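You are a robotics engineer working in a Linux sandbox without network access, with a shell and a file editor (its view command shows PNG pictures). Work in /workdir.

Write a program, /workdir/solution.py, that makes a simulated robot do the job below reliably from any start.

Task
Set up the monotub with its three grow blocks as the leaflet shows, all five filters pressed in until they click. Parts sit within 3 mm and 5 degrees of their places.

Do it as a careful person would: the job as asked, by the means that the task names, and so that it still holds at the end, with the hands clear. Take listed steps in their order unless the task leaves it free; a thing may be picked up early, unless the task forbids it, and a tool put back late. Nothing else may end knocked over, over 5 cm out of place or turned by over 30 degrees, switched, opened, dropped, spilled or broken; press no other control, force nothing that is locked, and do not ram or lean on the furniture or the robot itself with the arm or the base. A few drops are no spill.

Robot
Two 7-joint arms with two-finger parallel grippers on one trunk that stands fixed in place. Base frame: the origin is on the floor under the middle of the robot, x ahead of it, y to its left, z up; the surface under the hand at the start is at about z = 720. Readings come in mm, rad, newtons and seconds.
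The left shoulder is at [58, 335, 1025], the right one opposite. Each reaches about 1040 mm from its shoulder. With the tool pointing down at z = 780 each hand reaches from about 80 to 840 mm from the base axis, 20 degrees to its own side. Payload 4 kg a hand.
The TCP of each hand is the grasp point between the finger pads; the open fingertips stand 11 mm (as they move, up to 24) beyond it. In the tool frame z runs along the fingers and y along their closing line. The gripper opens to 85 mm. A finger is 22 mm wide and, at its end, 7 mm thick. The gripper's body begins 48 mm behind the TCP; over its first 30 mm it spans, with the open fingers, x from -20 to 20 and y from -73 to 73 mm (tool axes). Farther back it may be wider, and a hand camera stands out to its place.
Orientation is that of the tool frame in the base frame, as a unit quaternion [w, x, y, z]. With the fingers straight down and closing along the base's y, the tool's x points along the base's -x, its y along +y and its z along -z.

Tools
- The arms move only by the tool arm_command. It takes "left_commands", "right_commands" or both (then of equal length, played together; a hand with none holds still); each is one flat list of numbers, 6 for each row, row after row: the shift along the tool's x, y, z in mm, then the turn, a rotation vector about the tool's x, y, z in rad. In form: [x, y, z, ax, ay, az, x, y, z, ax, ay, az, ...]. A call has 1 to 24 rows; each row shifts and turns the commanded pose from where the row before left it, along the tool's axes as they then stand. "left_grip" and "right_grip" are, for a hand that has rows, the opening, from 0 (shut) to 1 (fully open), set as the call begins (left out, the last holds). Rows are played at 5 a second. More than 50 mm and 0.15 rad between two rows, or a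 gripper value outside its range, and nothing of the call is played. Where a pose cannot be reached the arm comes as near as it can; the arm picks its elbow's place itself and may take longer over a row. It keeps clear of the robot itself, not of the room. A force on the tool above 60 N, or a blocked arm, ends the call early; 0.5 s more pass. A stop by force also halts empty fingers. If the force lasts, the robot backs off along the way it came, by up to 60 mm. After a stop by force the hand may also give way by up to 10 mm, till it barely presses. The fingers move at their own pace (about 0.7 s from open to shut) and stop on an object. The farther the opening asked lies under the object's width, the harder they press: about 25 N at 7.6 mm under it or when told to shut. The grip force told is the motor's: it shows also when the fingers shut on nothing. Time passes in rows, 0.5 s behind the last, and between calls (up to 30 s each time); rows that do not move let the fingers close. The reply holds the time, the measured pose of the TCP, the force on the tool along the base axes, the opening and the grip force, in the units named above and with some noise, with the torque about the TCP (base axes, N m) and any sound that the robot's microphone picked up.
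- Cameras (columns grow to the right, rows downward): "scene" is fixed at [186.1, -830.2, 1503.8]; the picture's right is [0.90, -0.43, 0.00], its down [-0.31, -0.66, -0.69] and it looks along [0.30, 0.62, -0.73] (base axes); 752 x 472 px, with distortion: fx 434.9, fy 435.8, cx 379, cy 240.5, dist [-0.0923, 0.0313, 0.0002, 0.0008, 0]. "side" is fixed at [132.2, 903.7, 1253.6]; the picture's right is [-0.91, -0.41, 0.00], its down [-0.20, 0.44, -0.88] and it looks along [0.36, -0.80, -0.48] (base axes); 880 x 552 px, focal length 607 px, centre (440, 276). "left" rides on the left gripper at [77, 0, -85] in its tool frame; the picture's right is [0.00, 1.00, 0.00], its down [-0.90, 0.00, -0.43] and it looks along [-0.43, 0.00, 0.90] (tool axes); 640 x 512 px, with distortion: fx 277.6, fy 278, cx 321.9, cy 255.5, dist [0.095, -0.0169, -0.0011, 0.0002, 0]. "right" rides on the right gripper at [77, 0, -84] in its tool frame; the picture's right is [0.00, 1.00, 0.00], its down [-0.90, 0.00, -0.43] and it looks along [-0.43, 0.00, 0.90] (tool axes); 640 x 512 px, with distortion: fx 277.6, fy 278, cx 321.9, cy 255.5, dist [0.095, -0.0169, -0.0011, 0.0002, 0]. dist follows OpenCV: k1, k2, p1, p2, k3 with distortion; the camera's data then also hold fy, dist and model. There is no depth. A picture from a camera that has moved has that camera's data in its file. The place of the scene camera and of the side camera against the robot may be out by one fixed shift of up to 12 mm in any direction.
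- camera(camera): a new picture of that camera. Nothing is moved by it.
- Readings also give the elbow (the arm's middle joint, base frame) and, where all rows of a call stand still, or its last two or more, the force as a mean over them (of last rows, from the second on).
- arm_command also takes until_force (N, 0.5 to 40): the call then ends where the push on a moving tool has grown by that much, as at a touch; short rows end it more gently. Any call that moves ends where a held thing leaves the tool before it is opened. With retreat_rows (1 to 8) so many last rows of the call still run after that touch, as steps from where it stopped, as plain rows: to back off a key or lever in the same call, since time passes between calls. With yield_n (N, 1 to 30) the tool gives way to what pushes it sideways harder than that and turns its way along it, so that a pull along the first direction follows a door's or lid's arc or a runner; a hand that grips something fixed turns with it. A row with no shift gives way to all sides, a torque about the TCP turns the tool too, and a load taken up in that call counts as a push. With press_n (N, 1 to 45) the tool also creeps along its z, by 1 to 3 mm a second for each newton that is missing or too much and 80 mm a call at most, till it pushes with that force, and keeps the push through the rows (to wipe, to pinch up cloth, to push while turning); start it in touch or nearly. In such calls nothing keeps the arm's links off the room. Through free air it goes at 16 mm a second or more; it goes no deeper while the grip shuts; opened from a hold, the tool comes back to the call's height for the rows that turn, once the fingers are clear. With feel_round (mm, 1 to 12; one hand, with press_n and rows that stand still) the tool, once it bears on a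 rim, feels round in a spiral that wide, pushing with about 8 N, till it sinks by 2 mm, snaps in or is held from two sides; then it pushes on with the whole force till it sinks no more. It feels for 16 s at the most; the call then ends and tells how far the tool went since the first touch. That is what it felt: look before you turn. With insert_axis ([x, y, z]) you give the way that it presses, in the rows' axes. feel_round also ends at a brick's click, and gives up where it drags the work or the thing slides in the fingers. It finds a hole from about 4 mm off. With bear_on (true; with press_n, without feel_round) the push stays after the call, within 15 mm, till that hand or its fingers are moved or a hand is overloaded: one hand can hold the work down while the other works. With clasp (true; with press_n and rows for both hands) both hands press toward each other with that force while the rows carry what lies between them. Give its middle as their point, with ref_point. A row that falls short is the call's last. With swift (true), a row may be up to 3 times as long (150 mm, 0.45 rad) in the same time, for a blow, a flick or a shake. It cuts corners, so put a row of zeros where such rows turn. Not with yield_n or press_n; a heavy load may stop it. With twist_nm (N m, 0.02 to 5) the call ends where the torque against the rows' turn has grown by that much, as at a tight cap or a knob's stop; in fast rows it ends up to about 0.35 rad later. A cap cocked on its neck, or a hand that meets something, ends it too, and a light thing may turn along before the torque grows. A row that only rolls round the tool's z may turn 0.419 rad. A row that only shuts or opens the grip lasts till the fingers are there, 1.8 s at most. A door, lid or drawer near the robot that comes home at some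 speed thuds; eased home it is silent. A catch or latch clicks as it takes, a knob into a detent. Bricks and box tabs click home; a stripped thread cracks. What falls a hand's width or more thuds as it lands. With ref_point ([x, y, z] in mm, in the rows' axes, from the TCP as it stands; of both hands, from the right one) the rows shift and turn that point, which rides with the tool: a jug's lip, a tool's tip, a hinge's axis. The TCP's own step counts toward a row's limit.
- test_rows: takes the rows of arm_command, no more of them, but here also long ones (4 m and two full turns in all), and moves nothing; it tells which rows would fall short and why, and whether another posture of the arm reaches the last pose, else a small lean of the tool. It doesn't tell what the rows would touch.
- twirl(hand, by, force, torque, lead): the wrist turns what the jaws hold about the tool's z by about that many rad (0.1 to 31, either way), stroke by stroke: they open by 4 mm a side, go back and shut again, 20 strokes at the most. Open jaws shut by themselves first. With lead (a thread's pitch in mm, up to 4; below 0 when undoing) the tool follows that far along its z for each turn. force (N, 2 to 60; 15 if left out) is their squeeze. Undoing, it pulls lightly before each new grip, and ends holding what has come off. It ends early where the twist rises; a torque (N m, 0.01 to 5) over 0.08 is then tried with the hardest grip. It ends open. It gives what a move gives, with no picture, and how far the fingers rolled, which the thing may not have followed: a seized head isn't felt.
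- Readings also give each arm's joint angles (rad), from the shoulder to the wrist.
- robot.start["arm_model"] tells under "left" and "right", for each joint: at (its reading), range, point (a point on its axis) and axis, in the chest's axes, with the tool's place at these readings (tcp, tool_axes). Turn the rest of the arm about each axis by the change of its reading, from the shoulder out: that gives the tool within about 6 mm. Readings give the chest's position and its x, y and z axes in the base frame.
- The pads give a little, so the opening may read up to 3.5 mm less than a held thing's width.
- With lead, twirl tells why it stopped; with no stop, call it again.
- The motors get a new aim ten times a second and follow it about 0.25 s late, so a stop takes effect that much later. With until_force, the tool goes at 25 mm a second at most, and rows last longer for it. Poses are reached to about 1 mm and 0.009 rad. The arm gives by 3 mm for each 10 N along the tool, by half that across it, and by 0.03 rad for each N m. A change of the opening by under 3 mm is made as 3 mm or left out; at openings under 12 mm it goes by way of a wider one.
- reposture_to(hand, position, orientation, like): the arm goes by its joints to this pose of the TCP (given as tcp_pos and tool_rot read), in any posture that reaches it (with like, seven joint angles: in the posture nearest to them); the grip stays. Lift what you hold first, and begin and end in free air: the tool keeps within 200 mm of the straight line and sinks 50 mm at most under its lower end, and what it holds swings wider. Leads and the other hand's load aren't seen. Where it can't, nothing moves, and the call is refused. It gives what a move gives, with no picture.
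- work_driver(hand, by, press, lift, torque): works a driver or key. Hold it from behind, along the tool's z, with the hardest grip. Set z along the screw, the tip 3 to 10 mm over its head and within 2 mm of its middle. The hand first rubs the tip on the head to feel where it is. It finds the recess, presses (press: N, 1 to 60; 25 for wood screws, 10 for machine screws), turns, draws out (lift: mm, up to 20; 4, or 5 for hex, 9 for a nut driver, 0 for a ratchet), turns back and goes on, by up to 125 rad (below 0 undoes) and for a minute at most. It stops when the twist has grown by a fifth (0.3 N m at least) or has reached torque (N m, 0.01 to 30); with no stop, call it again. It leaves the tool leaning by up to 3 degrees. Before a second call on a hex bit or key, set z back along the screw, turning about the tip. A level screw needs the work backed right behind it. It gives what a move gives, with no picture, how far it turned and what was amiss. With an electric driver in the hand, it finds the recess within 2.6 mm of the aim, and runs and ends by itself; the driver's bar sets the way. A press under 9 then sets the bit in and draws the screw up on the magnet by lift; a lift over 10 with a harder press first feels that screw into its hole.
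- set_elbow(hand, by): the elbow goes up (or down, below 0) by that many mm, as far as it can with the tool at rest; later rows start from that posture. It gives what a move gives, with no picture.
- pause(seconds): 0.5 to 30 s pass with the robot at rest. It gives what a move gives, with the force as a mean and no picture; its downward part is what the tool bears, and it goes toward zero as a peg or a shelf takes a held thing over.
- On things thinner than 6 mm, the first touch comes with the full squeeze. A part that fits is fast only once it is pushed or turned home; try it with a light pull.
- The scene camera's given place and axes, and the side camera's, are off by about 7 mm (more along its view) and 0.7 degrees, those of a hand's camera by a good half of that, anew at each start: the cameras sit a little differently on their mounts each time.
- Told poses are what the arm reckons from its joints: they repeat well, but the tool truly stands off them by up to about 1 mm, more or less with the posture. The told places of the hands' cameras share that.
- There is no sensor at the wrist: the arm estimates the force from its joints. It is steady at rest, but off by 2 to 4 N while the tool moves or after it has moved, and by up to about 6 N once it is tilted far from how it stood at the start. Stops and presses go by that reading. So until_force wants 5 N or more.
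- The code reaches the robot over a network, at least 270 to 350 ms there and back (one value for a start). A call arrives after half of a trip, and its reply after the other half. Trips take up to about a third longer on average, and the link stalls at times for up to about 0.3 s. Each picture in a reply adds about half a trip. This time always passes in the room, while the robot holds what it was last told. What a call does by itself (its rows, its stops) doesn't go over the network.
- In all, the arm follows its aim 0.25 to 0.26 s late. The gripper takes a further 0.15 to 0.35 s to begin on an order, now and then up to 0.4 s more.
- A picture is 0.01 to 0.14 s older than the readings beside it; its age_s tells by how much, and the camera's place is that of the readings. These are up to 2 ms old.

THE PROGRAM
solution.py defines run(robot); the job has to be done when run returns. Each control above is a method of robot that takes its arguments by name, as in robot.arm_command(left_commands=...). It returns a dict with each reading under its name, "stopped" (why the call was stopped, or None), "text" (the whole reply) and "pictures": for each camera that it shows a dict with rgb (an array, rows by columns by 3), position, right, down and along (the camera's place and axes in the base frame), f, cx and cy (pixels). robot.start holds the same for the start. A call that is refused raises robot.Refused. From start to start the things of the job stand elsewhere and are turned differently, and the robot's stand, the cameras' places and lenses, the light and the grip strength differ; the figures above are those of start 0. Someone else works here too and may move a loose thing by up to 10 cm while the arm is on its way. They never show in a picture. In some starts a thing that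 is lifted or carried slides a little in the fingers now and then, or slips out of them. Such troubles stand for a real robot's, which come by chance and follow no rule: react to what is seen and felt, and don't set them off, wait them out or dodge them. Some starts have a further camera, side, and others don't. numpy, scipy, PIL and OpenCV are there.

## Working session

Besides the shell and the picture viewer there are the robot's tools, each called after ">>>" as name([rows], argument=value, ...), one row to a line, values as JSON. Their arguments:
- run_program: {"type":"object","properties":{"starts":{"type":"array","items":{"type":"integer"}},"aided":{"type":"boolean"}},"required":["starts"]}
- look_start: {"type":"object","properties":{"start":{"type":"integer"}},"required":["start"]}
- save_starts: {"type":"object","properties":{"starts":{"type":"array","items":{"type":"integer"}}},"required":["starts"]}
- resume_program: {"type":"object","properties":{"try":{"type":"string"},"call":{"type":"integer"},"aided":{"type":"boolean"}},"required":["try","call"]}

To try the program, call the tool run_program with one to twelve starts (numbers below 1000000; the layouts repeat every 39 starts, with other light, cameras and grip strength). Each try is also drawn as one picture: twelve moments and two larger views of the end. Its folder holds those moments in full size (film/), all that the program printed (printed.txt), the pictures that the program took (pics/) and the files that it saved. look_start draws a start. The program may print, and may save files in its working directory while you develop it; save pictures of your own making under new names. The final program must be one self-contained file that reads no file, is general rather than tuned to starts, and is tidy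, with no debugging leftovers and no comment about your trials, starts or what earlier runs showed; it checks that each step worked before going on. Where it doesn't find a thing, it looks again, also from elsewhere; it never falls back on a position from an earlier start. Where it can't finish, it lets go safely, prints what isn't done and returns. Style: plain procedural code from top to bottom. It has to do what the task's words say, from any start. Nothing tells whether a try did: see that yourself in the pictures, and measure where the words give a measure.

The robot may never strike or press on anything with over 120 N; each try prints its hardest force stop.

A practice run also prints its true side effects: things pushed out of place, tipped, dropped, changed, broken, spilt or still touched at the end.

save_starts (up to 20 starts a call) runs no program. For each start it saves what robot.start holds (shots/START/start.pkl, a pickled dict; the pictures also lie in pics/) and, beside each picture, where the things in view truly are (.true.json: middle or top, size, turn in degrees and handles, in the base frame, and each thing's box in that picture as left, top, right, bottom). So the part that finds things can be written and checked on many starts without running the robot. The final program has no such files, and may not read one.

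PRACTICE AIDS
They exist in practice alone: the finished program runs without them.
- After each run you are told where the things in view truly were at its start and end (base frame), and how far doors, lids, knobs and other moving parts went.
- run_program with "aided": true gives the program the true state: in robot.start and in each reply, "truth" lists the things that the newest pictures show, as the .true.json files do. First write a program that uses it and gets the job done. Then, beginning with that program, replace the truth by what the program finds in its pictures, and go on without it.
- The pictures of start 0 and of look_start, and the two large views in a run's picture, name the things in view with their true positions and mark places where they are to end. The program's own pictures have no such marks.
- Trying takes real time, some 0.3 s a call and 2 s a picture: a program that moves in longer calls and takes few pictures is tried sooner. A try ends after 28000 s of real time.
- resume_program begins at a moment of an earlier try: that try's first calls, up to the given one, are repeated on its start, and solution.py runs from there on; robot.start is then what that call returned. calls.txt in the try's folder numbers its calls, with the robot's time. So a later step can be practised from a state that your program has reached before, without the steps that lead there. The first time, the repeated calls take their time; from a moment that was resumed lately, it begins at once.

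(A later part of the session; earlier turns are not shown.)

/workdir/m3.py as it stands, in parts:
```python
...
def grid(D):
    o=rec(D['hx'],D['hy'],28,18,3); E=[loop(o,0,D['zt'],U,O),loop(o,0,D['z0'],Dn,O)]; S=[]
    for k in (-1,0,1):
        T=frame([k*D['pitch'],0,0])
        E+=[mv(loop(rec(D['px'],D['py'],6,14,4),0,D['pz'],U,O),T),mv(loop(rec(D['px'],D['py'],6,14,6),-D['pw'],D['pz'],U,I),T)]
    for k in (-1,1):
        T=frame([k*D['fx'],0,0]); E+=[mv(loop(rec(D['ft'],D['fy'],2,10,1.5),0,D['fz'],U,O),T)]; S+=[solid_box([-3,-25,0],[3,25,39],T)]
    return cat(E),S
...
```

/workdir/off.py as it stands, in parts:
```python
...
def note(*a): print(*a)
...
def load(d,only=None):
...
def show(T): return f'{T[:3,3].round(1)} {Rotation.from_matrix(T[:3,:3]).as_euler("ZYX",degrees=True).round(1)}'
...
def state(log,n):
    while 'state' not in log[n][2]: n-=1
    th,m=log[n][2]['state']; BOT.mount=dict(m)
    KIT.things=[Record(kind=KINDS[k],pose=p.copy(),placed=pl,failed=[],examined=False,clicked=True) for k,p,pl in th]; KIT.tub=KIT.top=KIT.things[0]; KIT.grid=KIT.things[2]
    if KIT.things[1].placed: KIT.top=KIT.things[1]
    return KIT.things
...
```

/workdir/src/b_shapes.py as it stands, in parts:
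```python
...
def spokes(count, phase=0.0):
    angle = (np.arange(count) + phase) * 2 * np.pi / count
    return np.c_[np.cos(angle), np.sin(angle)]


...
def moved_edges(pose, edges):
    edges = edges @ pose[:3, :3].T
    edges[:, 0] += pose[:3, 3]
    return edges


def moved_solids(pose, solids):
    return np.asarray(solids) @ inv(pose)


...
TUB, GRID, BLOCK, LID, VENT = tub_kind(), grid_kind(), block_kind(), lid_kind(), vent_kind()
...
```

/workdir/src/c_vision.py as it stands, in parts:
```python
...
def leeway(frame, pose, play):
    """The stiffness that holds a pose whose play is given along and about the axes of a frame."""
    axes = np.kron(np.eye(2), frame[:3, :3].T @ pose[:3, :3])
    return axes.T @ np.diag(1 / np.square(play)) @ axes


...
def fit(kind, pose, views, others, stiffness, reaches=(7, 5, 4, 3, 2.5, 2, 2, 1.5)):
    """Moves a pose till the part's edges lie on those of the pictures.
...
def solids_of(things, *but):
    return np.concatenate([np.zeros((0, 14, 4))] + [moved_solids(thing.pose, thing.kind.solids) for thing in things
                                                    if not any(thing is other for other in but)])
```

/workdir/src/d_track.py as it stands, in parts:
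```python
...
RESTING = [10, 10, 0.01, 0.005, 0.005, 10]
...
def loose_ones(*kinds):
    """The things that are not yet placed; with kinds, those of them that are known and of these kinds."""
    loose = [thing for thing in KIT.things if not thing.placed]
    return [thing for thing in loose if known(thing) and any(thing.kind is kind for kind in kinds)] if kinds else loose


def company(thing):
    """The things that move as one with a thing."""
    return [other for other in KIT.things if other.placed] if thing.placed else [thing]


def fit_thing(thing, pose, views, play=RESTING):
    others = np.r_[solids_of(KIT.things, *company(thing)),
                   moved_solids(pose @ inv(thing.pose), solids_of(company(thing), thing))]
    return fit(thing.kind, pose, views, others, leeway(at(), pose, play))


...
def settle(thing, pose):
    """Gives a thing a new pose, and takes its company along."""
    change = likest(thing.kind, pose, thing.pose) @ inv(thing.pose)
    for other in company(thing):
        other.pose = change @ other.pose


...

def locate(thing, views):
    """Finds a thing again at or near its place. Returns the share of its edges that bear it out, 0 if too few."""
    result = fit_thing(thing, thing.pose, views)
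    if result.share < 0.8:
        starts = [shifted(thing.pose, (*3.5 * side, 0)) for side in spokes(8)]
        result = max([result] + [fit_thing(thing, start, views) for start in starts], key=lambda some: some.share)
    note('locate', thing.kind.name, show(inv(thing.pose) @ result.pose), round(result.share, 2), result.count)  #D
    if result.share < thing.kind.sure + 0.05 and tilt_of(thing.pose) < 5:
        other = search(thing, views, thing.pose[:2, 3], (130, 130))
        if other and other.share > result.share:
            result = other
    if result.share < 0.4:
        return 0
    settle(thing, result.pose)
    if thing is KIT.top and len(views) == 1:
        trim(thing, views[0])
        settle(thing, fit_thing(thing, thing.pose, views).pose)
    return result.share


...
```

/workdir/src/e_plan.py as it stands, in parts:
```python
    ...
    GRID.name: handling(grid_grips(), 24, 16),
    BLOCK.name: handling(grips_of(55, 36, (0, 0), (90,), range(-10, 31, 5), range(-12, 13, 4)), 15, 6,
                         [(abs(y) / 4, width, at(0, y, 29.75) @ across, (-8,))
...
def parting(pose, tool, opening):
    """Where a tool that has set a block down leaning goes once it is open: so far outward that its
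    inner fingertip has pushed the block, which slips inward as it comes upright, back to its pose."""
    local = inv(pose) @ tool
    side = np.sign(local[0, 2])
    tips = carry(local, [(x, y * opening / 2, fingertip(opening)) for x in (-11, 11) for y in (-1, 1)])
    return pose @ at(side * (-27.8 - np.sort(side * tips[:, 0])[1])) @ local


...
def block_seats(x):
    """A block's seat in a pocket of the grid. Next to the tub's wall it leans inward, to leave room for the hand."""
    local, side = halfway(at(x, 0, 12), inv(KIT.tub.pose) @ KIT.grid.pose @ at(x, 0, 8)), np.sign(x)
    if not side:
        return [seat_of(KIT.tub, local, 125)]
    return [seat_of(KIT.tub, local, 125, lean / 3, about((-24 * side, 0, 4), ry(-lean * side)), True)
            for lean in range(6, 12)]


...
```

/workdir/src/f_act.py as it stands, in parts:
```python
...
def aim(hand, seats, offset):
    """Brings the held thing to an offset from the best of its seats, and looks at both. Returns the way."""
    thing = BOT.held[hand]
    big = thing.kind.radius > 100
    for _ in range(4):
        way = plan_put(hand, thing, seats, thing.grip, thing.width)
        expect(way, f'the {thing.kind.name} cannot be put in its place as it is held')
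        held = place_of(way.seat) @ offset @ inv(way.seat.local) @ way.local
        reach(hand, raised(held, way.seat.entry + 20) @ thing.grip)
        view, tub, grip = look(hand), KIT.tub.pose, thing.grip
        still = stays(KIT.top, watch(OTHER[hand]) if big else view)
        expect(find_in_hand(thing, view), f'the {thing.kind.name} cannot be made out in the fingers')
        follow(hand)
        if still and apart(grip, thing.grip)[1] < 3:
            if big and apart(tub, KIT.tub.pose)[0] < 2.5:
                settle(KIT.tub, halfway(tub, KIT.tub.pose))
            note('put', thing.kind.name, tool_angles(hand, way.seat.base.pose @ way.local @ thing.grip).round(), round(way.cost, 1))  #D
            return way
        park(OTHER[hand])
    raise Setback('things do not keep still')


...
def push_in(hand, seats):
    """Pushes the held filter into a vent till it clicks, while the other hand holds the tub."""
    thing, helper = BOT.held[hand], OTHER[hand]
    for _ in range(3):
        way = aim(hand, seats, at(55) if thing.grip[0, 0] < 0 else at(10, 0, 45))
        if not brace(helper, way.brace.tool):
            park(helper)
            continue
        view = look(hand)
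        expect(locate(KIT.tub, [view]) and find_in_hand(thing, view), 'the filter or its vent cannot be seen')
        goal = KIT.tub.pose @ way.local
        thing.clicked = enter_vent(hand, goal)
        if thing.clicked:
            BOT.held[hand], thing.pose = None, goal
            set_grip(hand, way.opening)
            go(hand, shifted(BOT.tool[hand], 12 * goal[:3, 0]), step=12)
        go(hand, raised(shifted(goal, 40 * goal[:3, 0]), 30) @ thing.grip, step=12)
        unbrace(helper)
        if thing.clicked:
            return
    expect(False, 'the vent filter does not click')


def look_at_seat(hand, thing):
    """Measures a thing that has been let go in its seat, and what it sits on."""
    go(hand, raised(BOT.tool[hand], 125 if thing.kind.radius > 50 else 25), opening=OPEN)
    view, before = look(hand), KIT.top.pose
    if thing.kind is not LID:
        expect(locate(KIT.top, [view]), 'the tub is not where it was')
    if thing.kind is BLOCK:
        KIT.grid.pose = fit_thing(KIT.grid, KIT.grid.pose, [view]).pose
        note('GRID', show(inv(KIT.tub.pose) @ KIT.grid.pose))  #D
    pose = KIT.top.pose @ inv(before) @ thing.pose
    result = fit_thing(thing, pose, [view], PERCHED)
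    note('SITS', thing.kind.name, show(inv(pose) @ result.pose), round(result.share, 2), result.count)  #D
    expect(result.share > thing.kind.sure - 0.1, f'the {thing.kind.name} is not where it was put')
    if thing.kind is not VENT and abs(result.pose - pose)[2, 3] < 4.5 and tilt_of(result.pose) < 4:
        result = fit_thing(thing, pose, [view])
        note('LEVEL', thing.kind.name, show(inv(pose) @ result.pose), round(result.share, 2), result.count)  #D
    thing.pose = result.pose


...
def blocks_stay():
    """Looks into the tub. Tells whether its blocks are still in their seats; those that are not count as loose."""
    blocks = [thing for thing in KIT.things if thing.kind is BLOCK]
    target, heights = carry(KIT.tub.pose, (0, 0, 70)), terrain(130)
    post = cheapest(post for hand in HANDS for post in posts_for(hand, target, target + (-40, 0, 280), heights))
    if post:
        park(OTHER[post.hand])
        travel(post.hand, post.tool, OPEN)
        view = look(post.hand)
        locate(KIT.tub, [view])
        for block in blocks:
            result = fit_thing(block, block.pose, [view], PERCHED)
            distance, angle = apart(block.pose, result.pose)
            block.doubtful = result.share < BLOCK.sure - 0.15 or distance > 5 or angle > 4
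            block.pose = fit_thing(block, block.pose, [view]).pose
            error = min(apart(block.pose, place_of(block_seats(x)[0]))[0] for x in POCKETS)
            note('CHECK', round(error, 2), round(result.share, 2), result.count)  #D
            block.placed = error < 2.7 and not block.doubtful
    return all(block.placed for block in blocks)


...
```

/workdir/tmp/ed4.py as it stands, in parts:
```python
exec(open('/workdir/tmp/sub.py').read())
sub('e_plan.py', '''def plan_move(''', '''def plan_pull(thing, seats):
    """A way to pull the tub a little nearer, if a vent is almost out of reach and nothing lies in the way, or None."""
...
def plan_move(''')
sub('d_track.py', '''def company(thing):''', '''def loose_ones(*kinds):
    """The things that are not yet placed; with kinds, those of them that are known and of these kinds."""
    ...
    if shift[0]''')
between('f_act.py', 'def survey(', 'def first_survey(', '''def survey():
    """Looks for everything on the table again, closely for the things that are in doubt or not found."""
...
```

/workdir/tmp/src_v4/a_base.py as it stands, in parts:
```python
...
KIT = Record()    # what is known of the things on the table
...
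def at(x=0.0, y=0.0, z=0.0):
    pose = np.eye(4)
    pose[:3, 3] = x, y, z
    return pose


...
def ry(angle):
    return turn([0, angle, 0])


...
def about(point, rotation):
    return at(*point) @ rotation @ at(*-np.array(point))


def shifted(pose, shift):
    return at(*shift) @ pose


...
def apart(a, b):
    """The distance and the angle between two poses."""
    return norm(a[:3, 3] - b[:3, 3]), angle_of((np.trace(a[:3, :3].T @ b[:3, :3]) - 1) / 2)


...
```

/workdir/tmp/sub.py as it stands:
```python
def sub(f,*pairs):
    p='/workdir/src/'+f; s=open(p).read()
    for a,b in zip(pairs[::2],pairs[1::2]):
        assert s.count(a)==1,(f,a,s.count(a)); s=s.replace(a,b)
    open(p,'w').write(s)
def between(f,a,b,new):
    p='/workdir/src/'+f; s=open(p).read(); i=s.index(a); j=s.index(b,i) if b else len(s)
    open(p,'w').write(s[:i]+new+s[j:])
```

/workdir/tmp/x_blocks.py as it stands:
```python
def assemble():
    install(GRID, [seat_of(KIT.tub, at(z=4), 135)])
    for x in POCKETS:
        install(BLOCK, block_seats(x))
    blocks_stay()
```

```bash
cd /workdir; export OPENBLAS_NUM_THREADS=1; cat > tmp/ed.py <<'EOF'
exec(open('/workdir/tmp/sub.py').read())
sub('d_track.py', '''def locate(thing, views):
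    """Finds a thing again at or near its place. Returns the share of its edges that bear it out, 0 if too few."""
    result = fit_thing(thing, thing.pose, views)
    if result.share < 0.8:
        starts = [shifted(thing.pose, (*3.5 * side, 0)) for side in spokes(8)]
        result = max([result] + [fit_thing(thing, start, views) for start in starts], key=lambda some: some.share)
''', '''def fit_near(thing, views, enough=0.8):
    """The fit of a thing at its place or, if that is not good enough, the best of those from round about."""
    result = fit_thing(thing, thing.pose, views)
    starts = [shifted(thing.pose, (*3.5 * side, 0)) for side in spokes(8) if result.share < enough]
    return max([result] + [fit_thing(thing, start, views) for start in starts], key=lambda some: some.share)


def fit_filled_tub(view):
    """Fits the tub together with what is in it, for a view that shows little of its rim."""
    parts = [(inv(KIT.tub.pose) @ thing.pose, thing.kind) for thing in company(KIT.tub)]
    whole = Record(middle=TUB.middle, edges=np.concatenate([moved_edges(pose, kind.edges) for pose, kind in parts]),
                   solids=np.concatenate([moved_solids(pose, kind.solids) for pose, kind in parts[1:]]))
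    return fit(whole, KIT.tub.pose, [view], solids_of(loose_ones()), leeway(at(), KIT.tub.pose, RESTING))


def measure_contents(view):
    """Measures anew where the grid and the blocks are that have been placed in the tub."""
    for thing in company(KIT.tub):
        if thing.kind is GRID or thing.kind is BLOCK:
            thing.pose = fit_near(thing, [view], 0.9).pose
            note('CONTENT', thing.kind.name, show(inv(KIT.tub.pose) @ thing.pose))  #D


def locate(thing, views):
    """Finds a thing again at or near its place. Returns the share of its edges that bear it out, 0 if too few."""
    result = fit_near(thing, views)
''')
sub('f_act.py', '''        KIT.grid.pose = fit_thing(KIT.grid, KIT.grid.pose, [view]).pose
        note('GRID', show(inv(KIT.tub.pose) @ KIT.grid.pose))  #D
''', '''        measure_contents(view)
''', '''        if still and apart(grip, thing.grip)[1] < 3:
''', '''        if still and apart(grip, thing.grip)[1] < 3:
            if thing.kind is BLOCK:
                settle(KIT.tub, fit_filled_tub(view).pose)
                note('FILLED', show(inv(tub) @ KIT.tub.pose))  #D
''')
sub('e_plan.py', "range(-12, 13, 4)), 15, 6,", "range(-12, 13, 4)), 15, 4.5,", "(-27.8 - np", "(-27.6 - np",
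 "about((-24 * side, 0, 4), ry(-lean * side)), True)\n            for lean in range(6, 12)]",
 "at(1.5 * side) @ about((-24 * side, 0, 4), ry(-lean * side)), True)\n            for lean in range(6, 12)]")
EOF
python3 tmp/ed.py; cat > tmp/fill.py <<'EOF'
import sys; sys.path.insert(0,'/workdir')
from off import *
import off
off.note=lambda *a:None
for d in sorted(sum([glob.glob(a) for a in sys.argv[1:]],[]),key=lambda d:int(d.split('start')[-1])):
    L=open(d+'/log.txt').read().split('\n'); jobs=[]
    for l in L:
        if ' put grow' in l: put=int(l.split()[0])
        if ' SITS grow' in l: jobs.append((put,int(l.split()[0])))
    views,log=load(d,{c for j in jobs for c in j}); V={v.call:v for v in views}; out=[]
    for a,b in jobs:
        after=state(log,b+1)[0].pose
        state(log,a+1); own=KIT.tub.pose; r=fit_filled_tub(V[a])
        out.append('own%s all%s %.2f/%d'%((inv(after)@own)[:2,3].round(1),(inv(after)@r.pose)[:2,3].round(1),r.share,r.count))
    print(d[9:],' | '.join(out))
EOF
python3 tmp/fill.py 'runs/025*'
```

```text
start4 own[0. 0.] all[0.1 0.1] 0.80/668 | own[0.  0.1] all[-0.3 -0.1] 0.81/280 | own[ 2.4 -0.1] all[ 0.7 -0.1] 0.83/279 | own[ 0.6 -0.2] all[ 2.3 -0. ] 0.62/331
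start11 own[ 0.1 -0.1] all[ 0.1 -0.1] 0.78/663 | own[ 0.2 -0.7] all[ 0.4 -0.6] 0.91/291 | own[ 0.2 -0.5] all[ 0.3 -0.5] 0.89/276
start17 own[0.4 0.5] all[0.4 0.5] 0.76/603 | own[-0.5  0.4] all[0.3 0.5] 0.84/302 | own[-0.6  0.3] all[-1.1  0.2] 0.81/302
start19 own[ 0.3 -0.8] all[ 0.3 -0.8] 0.77/604 | own[ 0.  -0.3] all[ 0.1 -0.2] 0.89/269 | own[ 0.2 -0.3] all[ 0.2 -0.3] 0.89/296
start23 own[-0.2 -0.2] all[-0.1 -0.1] 0.83/670 | own[ 0.1 -0.1] all[ 0.  -0.2] 0.90/308 | own[-0.1 -0.1] all[-0.3 -0.2] 0.88/312
start25 own[0.2 0.5] all[0.2 0.5] 0.68/604 | own[ 0.4 -0.1] all[ 0.1 -0.2] 0.83/279 | own[ 0. -0.] all[-0.7 -0.1] 0.73/313
start27 own[0.2 0.1] all[0.3 0.1] 0.81/671 | own[-0.   0.1] all[0.  0.1] 0.88/375 | own[-3.2  0.1] all[-0.4 -0. ] 0.82/261
start31 own[-0.6 -0. ] all[-0.5 -0. ] 0.81/678 | own[-0.3 -0.3] all[ 0.2 -0.4] 0.87/326 | own[0.1 0.4] all[0.2 0.3] 0.78/329
start33 own[ 0.1 -0.2] all[ 0.  -0.2] 0.79/667 | own[ 0. -0.] all[0.4 0. ] 0.90/286 | own[ 0.1 -0.4] all[ 0.5 -0.4] 0.74/285
start34 own[0.2 0.2] all[0.2 0.3] 0.70/665 | own[-0.3 -0.1] all[ 0.1 -0.2] 0.83/279 | own[-0.1 -0. ] all[-0.2 -0.2] 0.80/297
```

```bash
cd /workdir; export OPENBLAS_NUM_THREADS=1; cat > tmp/ed.py <<'EOF'
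exec(open('/workdir/tmp/sub.py').read())
sub('f_act.py', '''        locate(KIT.tub, [view])
        for block in blocks:
''', '''        locate(KIT.tub, [view])
        measure_contents(view)
        for block in blocks:
''', '''            block.pose = fit_thing(block, block.pose, [view]).pose
''', '')
EOF
python3 tmp/ed.py; ./build.sh tmp/x_blocks.py
```

```text
2000 solution.py
```

>>> run_program(starts=[4,33,31,27,19,38,21,20], aided=true)

```text
start 4: the program ran to its end; ended at 298 s after 136 calls; force stops 0; side effects: none; picture: runs/026_start4/film.png
truly, at the start (base frame, mm): monotub middle [459.0, -216.0, 785.0], turned 82.0 degrees; drain grid middle [687.0, 139.0, 740.0], turned 120.0 degrees; grow block middle [446.0, 306.0, 750.0], turned -97.0 degrees; grow block middle [505.0, 413.0, 750.0], turned 79.0 degrees; grow block middle [414.0, 185.0, 750.0], turned 143.0 degrees; monotub lid middle [634.0, -566.0, 740.0], turned -88.0 degrees; humidity gauge middle [706.0, -299.0, 733.0], turned 160.0 degrees; mist nozzle middle [459.0, -505.0, 742.0], turned -110.0 degrees; air fan middle [471.0, -766.0, 732.0], turned -166.0 degrees; vent filter middle [389.0, 58.0, 738.0], turned -42.0 degrees; vent filter middle [393.0, -11.0, 738.0], turned -39.0 degrees; vent filter middle [422.0, -410.0, 738.0], turned -23.0 degrees; vent filter middle [486.0, -442.0, 738.0], turned -19.0 degrees; fan filter middle [328.0, -429.0, 729.0], turned -7.0 degrees
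truly, at the end (base frame, mm): monotub middle [459.0, -216.0, 785.0], turned 82.0 degrees; drain grid middle [459.0, -217.0, 744.0], turned 82.0 degrees; grow block middle [471.0, -134.0, 762.0], turned -97.0 degrees; grow block middle [449.0, -297.0, 762.0], turned 83.0 degrees; grow block middle [459.0, -217.0, 762.0], turned 82.0 degrees; monotub lid middle [634.0, -566.0, 740.0], turned -88.0 degrees; humidity gauge middle [706.0, -299.0, 733.0], turned 160.0 degrees; mist nozzle middle [459.0, -505.0, 742.0], turned -110.0 degrees; air fan middle [471.0, -766.0, 732.0], turned -166.0 degrees; vent filter middle [389.0, 58.0, 738.0], turned -42.0 degrees; vent filter middle [393.0, -11.0, 738.0], turned -39.0 degrees; vent filter middle [422.0, -410.0, 738.0], turned -23.0 degrees; vent filter middle [486.0, -442.0, 738.0], turned -19.0 degrees; fan filter middle [328.0, -429.0, 729.0], turned -7.0 degrees
Not in place: lid, vent filter, vent filter, vent filter, vent filter, mist nozzle, humidity gauge, fan, fan filter.
cpu 42.8 calls 136

start 33: the program ran to its end; ended at 305 s after 135 calls; force stops 0; side effects: none; picture: runs/026_start33/film.png
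truly, at the start (base frame, mm): monotub middle [531.0, -81.0, 785.0], turned -62.0 degrees; drain grid middle [828.0, 247.0, 740.0], turned -83.0 degrees; grow block middle [491.0, 429.0, 750.0], turned 67.0 degrees; grow block middle [505.0, 311.0, 750.0], turned -91.0 degrees; grow block middle [509.0, 223.0, 750.0], turned -93.0 degrees; monotub lid middle [683.0, -450.0, 740.0], turned -90.0 degrees; humidity gauge middle [789.0, -153.0, 733.0], turned 174.0 degrees; mist nozzle middle [577.0, -653.0, 742.0], turned -146.0 degrees; air fan middle [426.0, -614.0, 732.0], turned -100.0 degrees; vent filter middle [392.0, 180.0, 738.0], turned -17.0 degrees; vent filter middle [632.0, 152.0, 738.0], turned -15.0 degrees; vent filter middle [396.0, -298.0, 738.0], turned -32.0 degrees; vent filter middle [513.0, -356.0, 738.0], turned -17.0 degrees; fan filter middle [464.0, -425.0, 729.0], turned -22.0 degrees
truly, at the end (base frame, mm): monotub middle [552.0, -1.0, 785.0], turned -65.0 degrees; drain grid middle [551.0, -2.0, 744.0], turned -65.0 degrees; grow block middle [516.0, 73.0, 762.0], turned 115.0 degrees; grow block middle [586.0, -77.0, 762.0], turned -65.0 degrees; grow block middle [551.0, -3.0, 762.0], turned -65.0 degrees; monotub lid middle [683.0, -450.0, 740.0], turned -90.0 degrees; humidity gauge middle [789.0, -153.0, 733.0], turned 174.0 degrees; mist nozzle middle [577.0, -653.0, 742.0], turned -146.0 degrees; air fan middle [426.0, -614.0, 732.0], turned -100.0 degrees; vent filter middle [392.0, 180.0, 738.0], turned -17.0 degrees; vent filter middle [632.0, 152.0, 738.0], turned -15.0 degrees; vent filter middle [396.0, -298.0, 738.0], turned -32.0 degrees; vent filter middle [513.0, -356.0, 738.0], turned -17.0 degrees; fan filter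 middle [464.0, -425.0, 729.0], turned -22.0 degrees
Not in place: lid, vent filter, vent filter, vent filter, vent filter, mist nozzle, humidity gauge, fan, fan filter.
cpu 47.7 calls 135

start 31: the program ran to its end; ended at 281 s after 126 calls; force stops 0; side effects: none; picture: runs/026_start31/film.png
truly, at the start (base frame, mm): monotub middle [574.0, -39.0, 785.0], turned -108.0 degrees; drain grid middle [776.0, 367.0, 740.0], turned -115.0 degrees; grow block middle [525.0, 468.0, 750.0], turned -75.0 degrees; grow block middle [509.0, 338.0, 750.0], turned -110.0 degrees; grow block middle [383.0, 234.0, 750.0], turned 5.0 degrees; monotub lid middle [691.0, -409.0, 740.0], turned -91.0 degrees; humidity gauge middle [406.0, -428.0, 733.0], turned -97.0 degrees; mist nozzle middle [541.0, -509.0, 742.0], turned -86.0 degrees; air fan middle [433.0, -526.0, 732.0], turned 77.0 degrees; vent filter middle [458.0, 223.0, 738.0], turned -40.0 degrees; vent filter middle [551.0, 183.0, 738.0], turned -2.0 degrees; vent filter middle [440.0, -254.0, 738.0], turned -17.0 degrees; vent filter middle [433.0, -307.0, 738.0], turned -45.0 degrees; fan filter middle [490.0, -410.0, 729.0], turned -104.0 degrees
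truly, at the end (base frame, mm): monotub middle [574.0, -39.0, 785.0], turned -108.0 degrees; drain grid middle [574.0, -39.0, 744.0], turned -108.0 degrees; grow block middle [549.0, -117.0, 762.0], turned -108.0 degrees; grow block middle [600.0, 40.0, 762.0], turned -108.0 degrees; grow block middle [575.0, -39.0, 762.0], turned 72.0 degrees; monotub lid middle [691.0, -409.0, 740.0], turned -91.0 degrees; humidity gauge middle [406.0, -428.0, 733.0], turned -97.0 degrees; mist nozzle middle [541.0, -509.0, 742.0], turned -86.0 degrees; air fan middle [433.0, -526.0, 732.0], turned 77.0 degrees; vent filter middle [458.0, 223.0, 738.0], turned -40.0 degrees; vent filter middle [551.0, 183.0, 738.0], turned -2.0 degrees; vent filter middle [440.0, -254.0, 738.0], turned -17.0 degrees; vent filter middle [433.0, -307.0, 738.0], turned -45.0 degrees; fan filter middle [490.0, -410.0, 729.0], turned -104.0 degrees
Not in place: lid, vent filter, vent filter, vent filter, vent filter, mist nozzle, humidity gauge, fan, fan filter.
cpu 41.3 calls 126

start 27: the program ran to its end; ended at 431 s after 189 calls; force stops 0; side effects: none; picture: runs/026_start27/film.png
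truly, at the start (base frame, mm): monotub middle [450.0, -50.0, 785.0], turned -90.0 degrees; drain grid middle [733.0, 82.0, 740.0], turned 73.0 degrees; grow block middle [627.0, 373.0, 750.0], turned -118.0 degrees; grow block middle [467.0, 459.0, 750.0], turned 113.0 degrees; grow block middle [430.0, 308.0, 750.0], turned -52.0 degrees; monotub lid middle [637.0, -377.0, 740.0], turned -95.0 degrees; humidity gauge middle [402.0, -572.0, 733.0], turned 100.0 degrees; mist nozzle middle [343.0, -235.0, 742.0], turned 133.0 degrees; air fan middle [527.0, -607.0, 732.0], turned 36.0 degrees; vent filter middle [541.0, 183.0, 738.0], turned -31.0 degrees; vent filter middle [480.0, 147.0, 738.0], turned -40.0 degrees; vent filter middle [348.0, -297.0, 738.0], turned 0.0 degrees; vent filter middle [432.0, -230.0, 738.0], turned -46.0 degrees; fan filter middle [460.0, -439.0, 729.0], turned -137.0 degrees
truly, at the end (base frame, mm): monotub middle [450.0, -50.0, 785.0], turned -90.0 degrees; drain grid middle [450.0, -50.0, 744.0], turned 90.0 degrees; grow block middle [450.0, 33.0, 762.0], turned -90.0 degrees; grow block middle [451.0, -133.0, 762.0], turned 91.0 degrees; grow block middle [451.0, -51.0, 762.0], turned -90.0 degrees; monotub lid middle [637.0, -377.0, 740.0], turned -95.0 degrees; humidity gauge middle [402.0, -572.0, 733.0], turned 100.0 degrees; mist nozzle middle [343.0, -235.0, 742.0], turned 133.0 degrees; air fan middle [527.0, -607.0, 732.0], turned 36.0 degrees; vent filter middle [541.0, 183.0, 738.0], turned -31.0 degrees; vent filter middle [480.0, 147.0, 738.0], turned -40.0 degrees; vent filter middle [348.0, -297.0, 738.0], turned 0.0 degrees; vent filter middle [432.0, -230.0, 738.0], turned -46.0 degrees; fan filter middle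 [460.0, -439.0, 729.0], turned -137.0 degrees
Looking again, as the grow block slipped out of the fingers.
Looking again, as the grow block slipped out of the fingers.
Not in place: lid, vent filter, vent filter, vent filter, vent filter, mist nozzle, humidity gauge, fan, fan filter.
cpu 76.2 calls 189

start 19: the program ran to its end; ended at 288 s after 129 calls; force stops 0; side effects: none; picture: runs/026_start19/film.png
truly, at the start (base frame, mm): monotub middle [681.0, -11.0, 785.0], turned -62.0 degrees; drain grid middle [877.0, 370.0, 740.0], turned 26.0 degrees; grow block middle [614.0, 589.0, 750.0], turned -92.0 degrees; grow block middle [611.0, 365.0, 750.0], turned 2.0 degrees; grow block middle [491.0, 299.0, 750.0], turned 1.0 degrees; monotub lid middle [783.0, -350.0, 740.0], turned -90.0 degrees; humidity gauge middle [589.0, -384.0, 733.0], turned -6.0 degrees; mist nozzle middle [520.0, -378.0, 742.0], turned -11.0 degrees; air fan middle [605.0, -480.0, 732.0], turned 16.0 degrees; vent filter middle [562.0, 212.0, 738.0], turned -15.0 degrees; vent filter middle [622.0, 266.0, 738.0], turned -26.0 degrees; vent filter middle [565.0, -269.0, 738.0], turned -24.0 degrees; vent filter middle [638.0, -242.0, 738.0], turned -20.0 degrees; fan filter middle [490.0, -231.0, 729.0], turned -2.0 degrees
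truly, at the end (base frame, mm): monotub middle [681.0, -11.0, 785.0], turned -62.0 degrees; drain grid middle [680.0, -11.0, 744.0], turned 118.0 degrees; grow block middle [642.0, 62.0, 762.0], turned -63.0 degrees; grow block middle [720.0, -83.0, 762.0], turned -61.0 degrees; grow block middle [681.0, -10.0, 762.0], turned 118.0 degrees; monotub lid middle [783.0, -350.0, 740.0], turned -90.0 degrees; humidity gauge middle [589.0, -384.0, 733.0], turned -6.0 degrees; mist nozzle middle [520.0, -378.0, 742.0], turned -11.0 degrees; air fan middle [605.0, -480.0, 732.0], turned 16.0 degrees; vent filter middle [562.0, 212.0, 738.0], turned -15.0 degrees; vent filter middle [622.0, 266.0, 738.0], turned -26.0 degrees; vent filter middle [565.0, -269.0, 738.0], turned -24.0 degrees; vent filter middle [638.0, -242.0, 738.0], turned -20.0 degrees; fan filter middle [490.0, -231.0, 729.0], turned -2.0 degrees
Not in place: lid, vent filter, vent filter, vent filter, vent filter, mist nozzle, humidity gauge, fan, fan filter.
cpu 42.5 calls 129

start 38: the program ran to its end; ended at 362 s after 159 calls; force stops 0; side effects: none; picture: runs/026_start38/film.png
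truly, at the start (base frame, mm): monotub middle [550.0, -100.0, 785.0], turned -90.0 degrees; drain grid middle [894.0, 76.0, 740.0], turned -122.0 degrees; grow block middle [627.0, 454.0, 750.0], turned -113.0 degrees; grow block middle [572.0, 333.0, 750.0], turned -82.0 degrees; grow block middle [514.0, 224.0, 750.0], turned -84.0 degrees; monotub lid middle [744.0, -436.0, 740.0], turned -91.0 degrees; humidity gauge middle [594.0, -444.0, 733.0], turned 1.0 degrees; mist nozzle middle [457.0, -458.0, 742.0], turned 88.0 degrees; air fan middle [461.0, -550.0, 732.0], turned 135.0 degrees; vent filter middle [476.0, 123.0, 738.0], turned -56.0 degrees; vent filter middle [565.0, 110.0, 738.0], turned -25.0 degrees; vent filter middle [494.0, -312.0, 738.0], turned -4.0 degrees; vent filter middle [484.0, -380.0, 738.0], turned -45.0 degrees; fan filter middle [632.0, -662.0, 729.0], turned 130.0 degrees
truly, at the end (base frame, mm): monotub middle [550.0, -100.0, 785.0], turned -90.0 degrees; drain grid middle [550.0, -100.0, 744.0], turned -90.0 degrees; grow block middle [550.0, -18.0, 762.0], turned -89.0 degrees; grow block middle [550.0, -183.0, 762.0], turned -89.0 degrees; grow block middle [551.0, -101.0, 762.0], turned -90.0 degrees; monotub lid middle [744.0, -436.0, 740.0], turned -91.0 degrees; humidity gauge middle [594.0, -444.0, 733.0], turned 1.0 degrees; mist nozzle middle [457.0, -458.0, 742.0], turned 88.0 degrees; air fan middle [461.0, -550.0, 732.0], turned 135.0 degrees; vent filter middle [476.0, 123.0, 738.0], turned -56.0 degrees; vent filter middle [565.0, 110.0, 738.0], turned -25.0 degrees; vent filter middle [494.0, -312.0, 738.0], turned -4.0 degrees; vent filter middle [484.0, -380.0, 738.0], turned -45.0 degrees; fan filter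 middle [632.0, -662.0, 729.0], turned 130.0 degrees
Looking again, as the drain grid cannot be put in its place as it is held.
Not in place: lid, vent filter, vent filter, vent filter, vent filter, mist nozzle, humidity gauge, fan, fan filter.
cpu 55.1 calls 159

start 21: the program ran to its end; ended at 297 s after 135 calls; force stops 0; side effects: none; picture: runs/026_start21/film.png
truly, at the start (base frame, mm): monotub middle [550.0, -150.0, 785.0], turned -90.0 degrees; drain grid middle [925.0, 90.0, 740.0], turned -61.0 degrees; grow block middle [493.0, 401.0, 750.0], turned -22.0 degrees; grow block middle [500.0, 269.0, 750.0], turned -99.0 degrees; grow block middle [601.0, 172.0, 750.0], turned -94.0 degrees; monotub lid middle [734.0, -505.0, 740.0], turned -91.0 degrees; humidity gauge middle [754.0, -216.0, 733.0], turned 92.0 degrees; mist nozzle middle [525.0, -334.0, 742.0], turned 147.0 degrees; air fan middle [491.0, -699.0, 732.0], turned -158.0 degrees; vent filter middle [588.0, 27.0, 738.0], turned -24.0 degrees; vent filter middle [685.0, 64.0, 738.0], turned -10.0 degrees; vent filter middle [443.0, -363.0, 738.0], turned -49.0 degrees; vent filter middle [545.0, -422.0, 738.0], turned -51.0 degrees; fan filter middle [577.0, -684.0, 729.0], turned -14.0 degrees
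truly, at the end (base frame, mm): monotub middle [550.0, -150.0, 785.0], turned -90.0 degrees; drain grid middle [549.0, -149.0, 744.0], turned -90.0 degrees; grow block middle [549.0, -231.0, 762.0], turned -89.0 degrees; grow block middle [550.0, -67.0, 762.0], turned -91.0 degrees; grow block middle [550.0, -150.0, 762.0], turned -91.0 degrees; monotub lid middle [734.0, -505.0, 740.0], turned -91.0 degrees; humidity gauge middle [754.0, -216.0, 733.0], turned 92.0 degrees; mist nozzle middle [525.0, -334.0, 742.0], turned 147.0 degrees; air fan middle [491.0, -699.0, 732.0], turned -158.0 degrees; vent filter middle [588.0, 27.0, 738.0], turned -24.0 degrees; vent filter middle [685.0, 64.0, 738.0], turned -10.0 degrees; vent filter middle [443.0, -363.0, 738.0], turned -49.0 degrees; vent filter middle [545.0, -422.0, 738.0], turned -51.0 degrees; fan filter middle [577.0, -684.0, 729.0], turned -14.0 degrees
Not in place: lid, vent filter, vent filter, vent filter, vent filter, mist nozzle, humidity gauge, fan, fan filter.
cpu 44.8 calls 135

start 20: the program ran to its end; ended at 271 s after 126 calls; force stops 0; side effects: none; picture: runs/026_start20/film.png
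truly, at the start (base frame, mm): monotub middle [603.0, 134.0, 785.0], turned 1.0 degrees; drain grid middle [788.0, 432.0, 740.0], turned 84.0 degrees; grow block middle [603.0, 629.0, 750.0], turned -89.0 degrees; grow block middle [510.0, 518.0, 750.0], turned 127.0 degrees; grow block middle [545.0, 383.0, 750.0], turned 95.0 degrees; monotub lid middle [731.0, -321.0, 740.0], turned -94.0 degrees; humidity gauge middle [466.0, -96.0, 733.0], turned -43.0 degrees; mist nozzle middle [459.0, -407.0, 742.0], turned -124.0 degrees; air fan middle [543.0, -478.0, 732.0], turned 11.0 degrees; vent filter middle [505.0, 303.0, 738.0], turned -35.0 degrees; vent filter middle [607.0, 293.0, 738.0], turned -45.0 degrees; vent filter middle [507.0, -221.0, 738.0], turned -55.0 degrees; vent filter middle [565.0, -154.0, 738.0], turned -59.0 degrees; fan filter middle [551.0, -298.0, 729.0], turned 109.0 degrees
truly, at the end (base frame, mm): monotub middle [603.0, 134.0, 785.0], turned 1.0 degrees; drain grid middle [602.0, 135.0, 744.0], turned 1.0 degrees; grow block middle [520.0, 133.0, 762.0], turned -179.0 degrees; grow block middle [685.0, 136.0, 762.0], turned 1.0 degrees; grow block middle [603.0, 135.0, 762.0], turned 2.0 degrees; monotub lid middle [731.0, -321.0, 740.0], turned -94.0 degrees; humidity gauge middle [466.0, -96.0, 733.0], turned -43.0 degrees; mist nozzle middle [459.0, -407.0, 742.0], turned -124.0 degrees; air fan middle [543.0, -478.0, 732.0], turned 11.0 degrees; vent filter middle [505.0, 303.0, 738.0], turned -35.0 degrees; vent filter middle [607.0, 293.0, 738.0], turned -45.0 degrees; vent filter middle [507.0, -221.0, 738.0], turned -55.0 degrees; vent filter middle [565.0, -154.0, 738.0], turned -59.0 degrees; fan filter middle [551.0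, -298.0, 729.0], turned 109.0 degrees
Not in place: lid, vent filter, vent filter, vent filter, vent filter, mist nozzle, humidity gauge, fan, fan filter.
cpu 41.7 calls 126
```

```bash
cd /workdir; ls; cat build.sh; wc -l src/*; ls runs | tail -30
```

```text
__pycache__
ba.py
build.sh
devlog.py
dv.py
lib0.py
m1.py
m2.py
m3.py
m4.py
meas.py
off.py
pics
runs
shots
solution.py
src
start0
tmp
#!/bin/bash
cd /workdir
if [ "$1" = final ]; then cat src/*.py | grep -v '#D$' > solution.py; else cat src/*.py $1 devlog.py > solution.py; fi
python3 -m py_compile solution.py && wc -l solution.py
  230 src/a_base.py
  272 src/b_shapes.py
  293 src/c_vision.py
  174 src/d_track.py
  348 src/e_plan.py
  627 src/f_act.py
 1944 total
023_start37
023_start38
024_start0
024_start11
024_start14
024_start16
024_start17
024_start19
024_start22
024_start35
024_start4
024_start7
025_start11
025_start17
025_start19
025_start23
025_start25
025_start27
025_start31
025_start33
025_start34
025_start4
026_start19
026_start20
026_start21
026_start27
026_start31
026_start33
026_start38
026_start4
```

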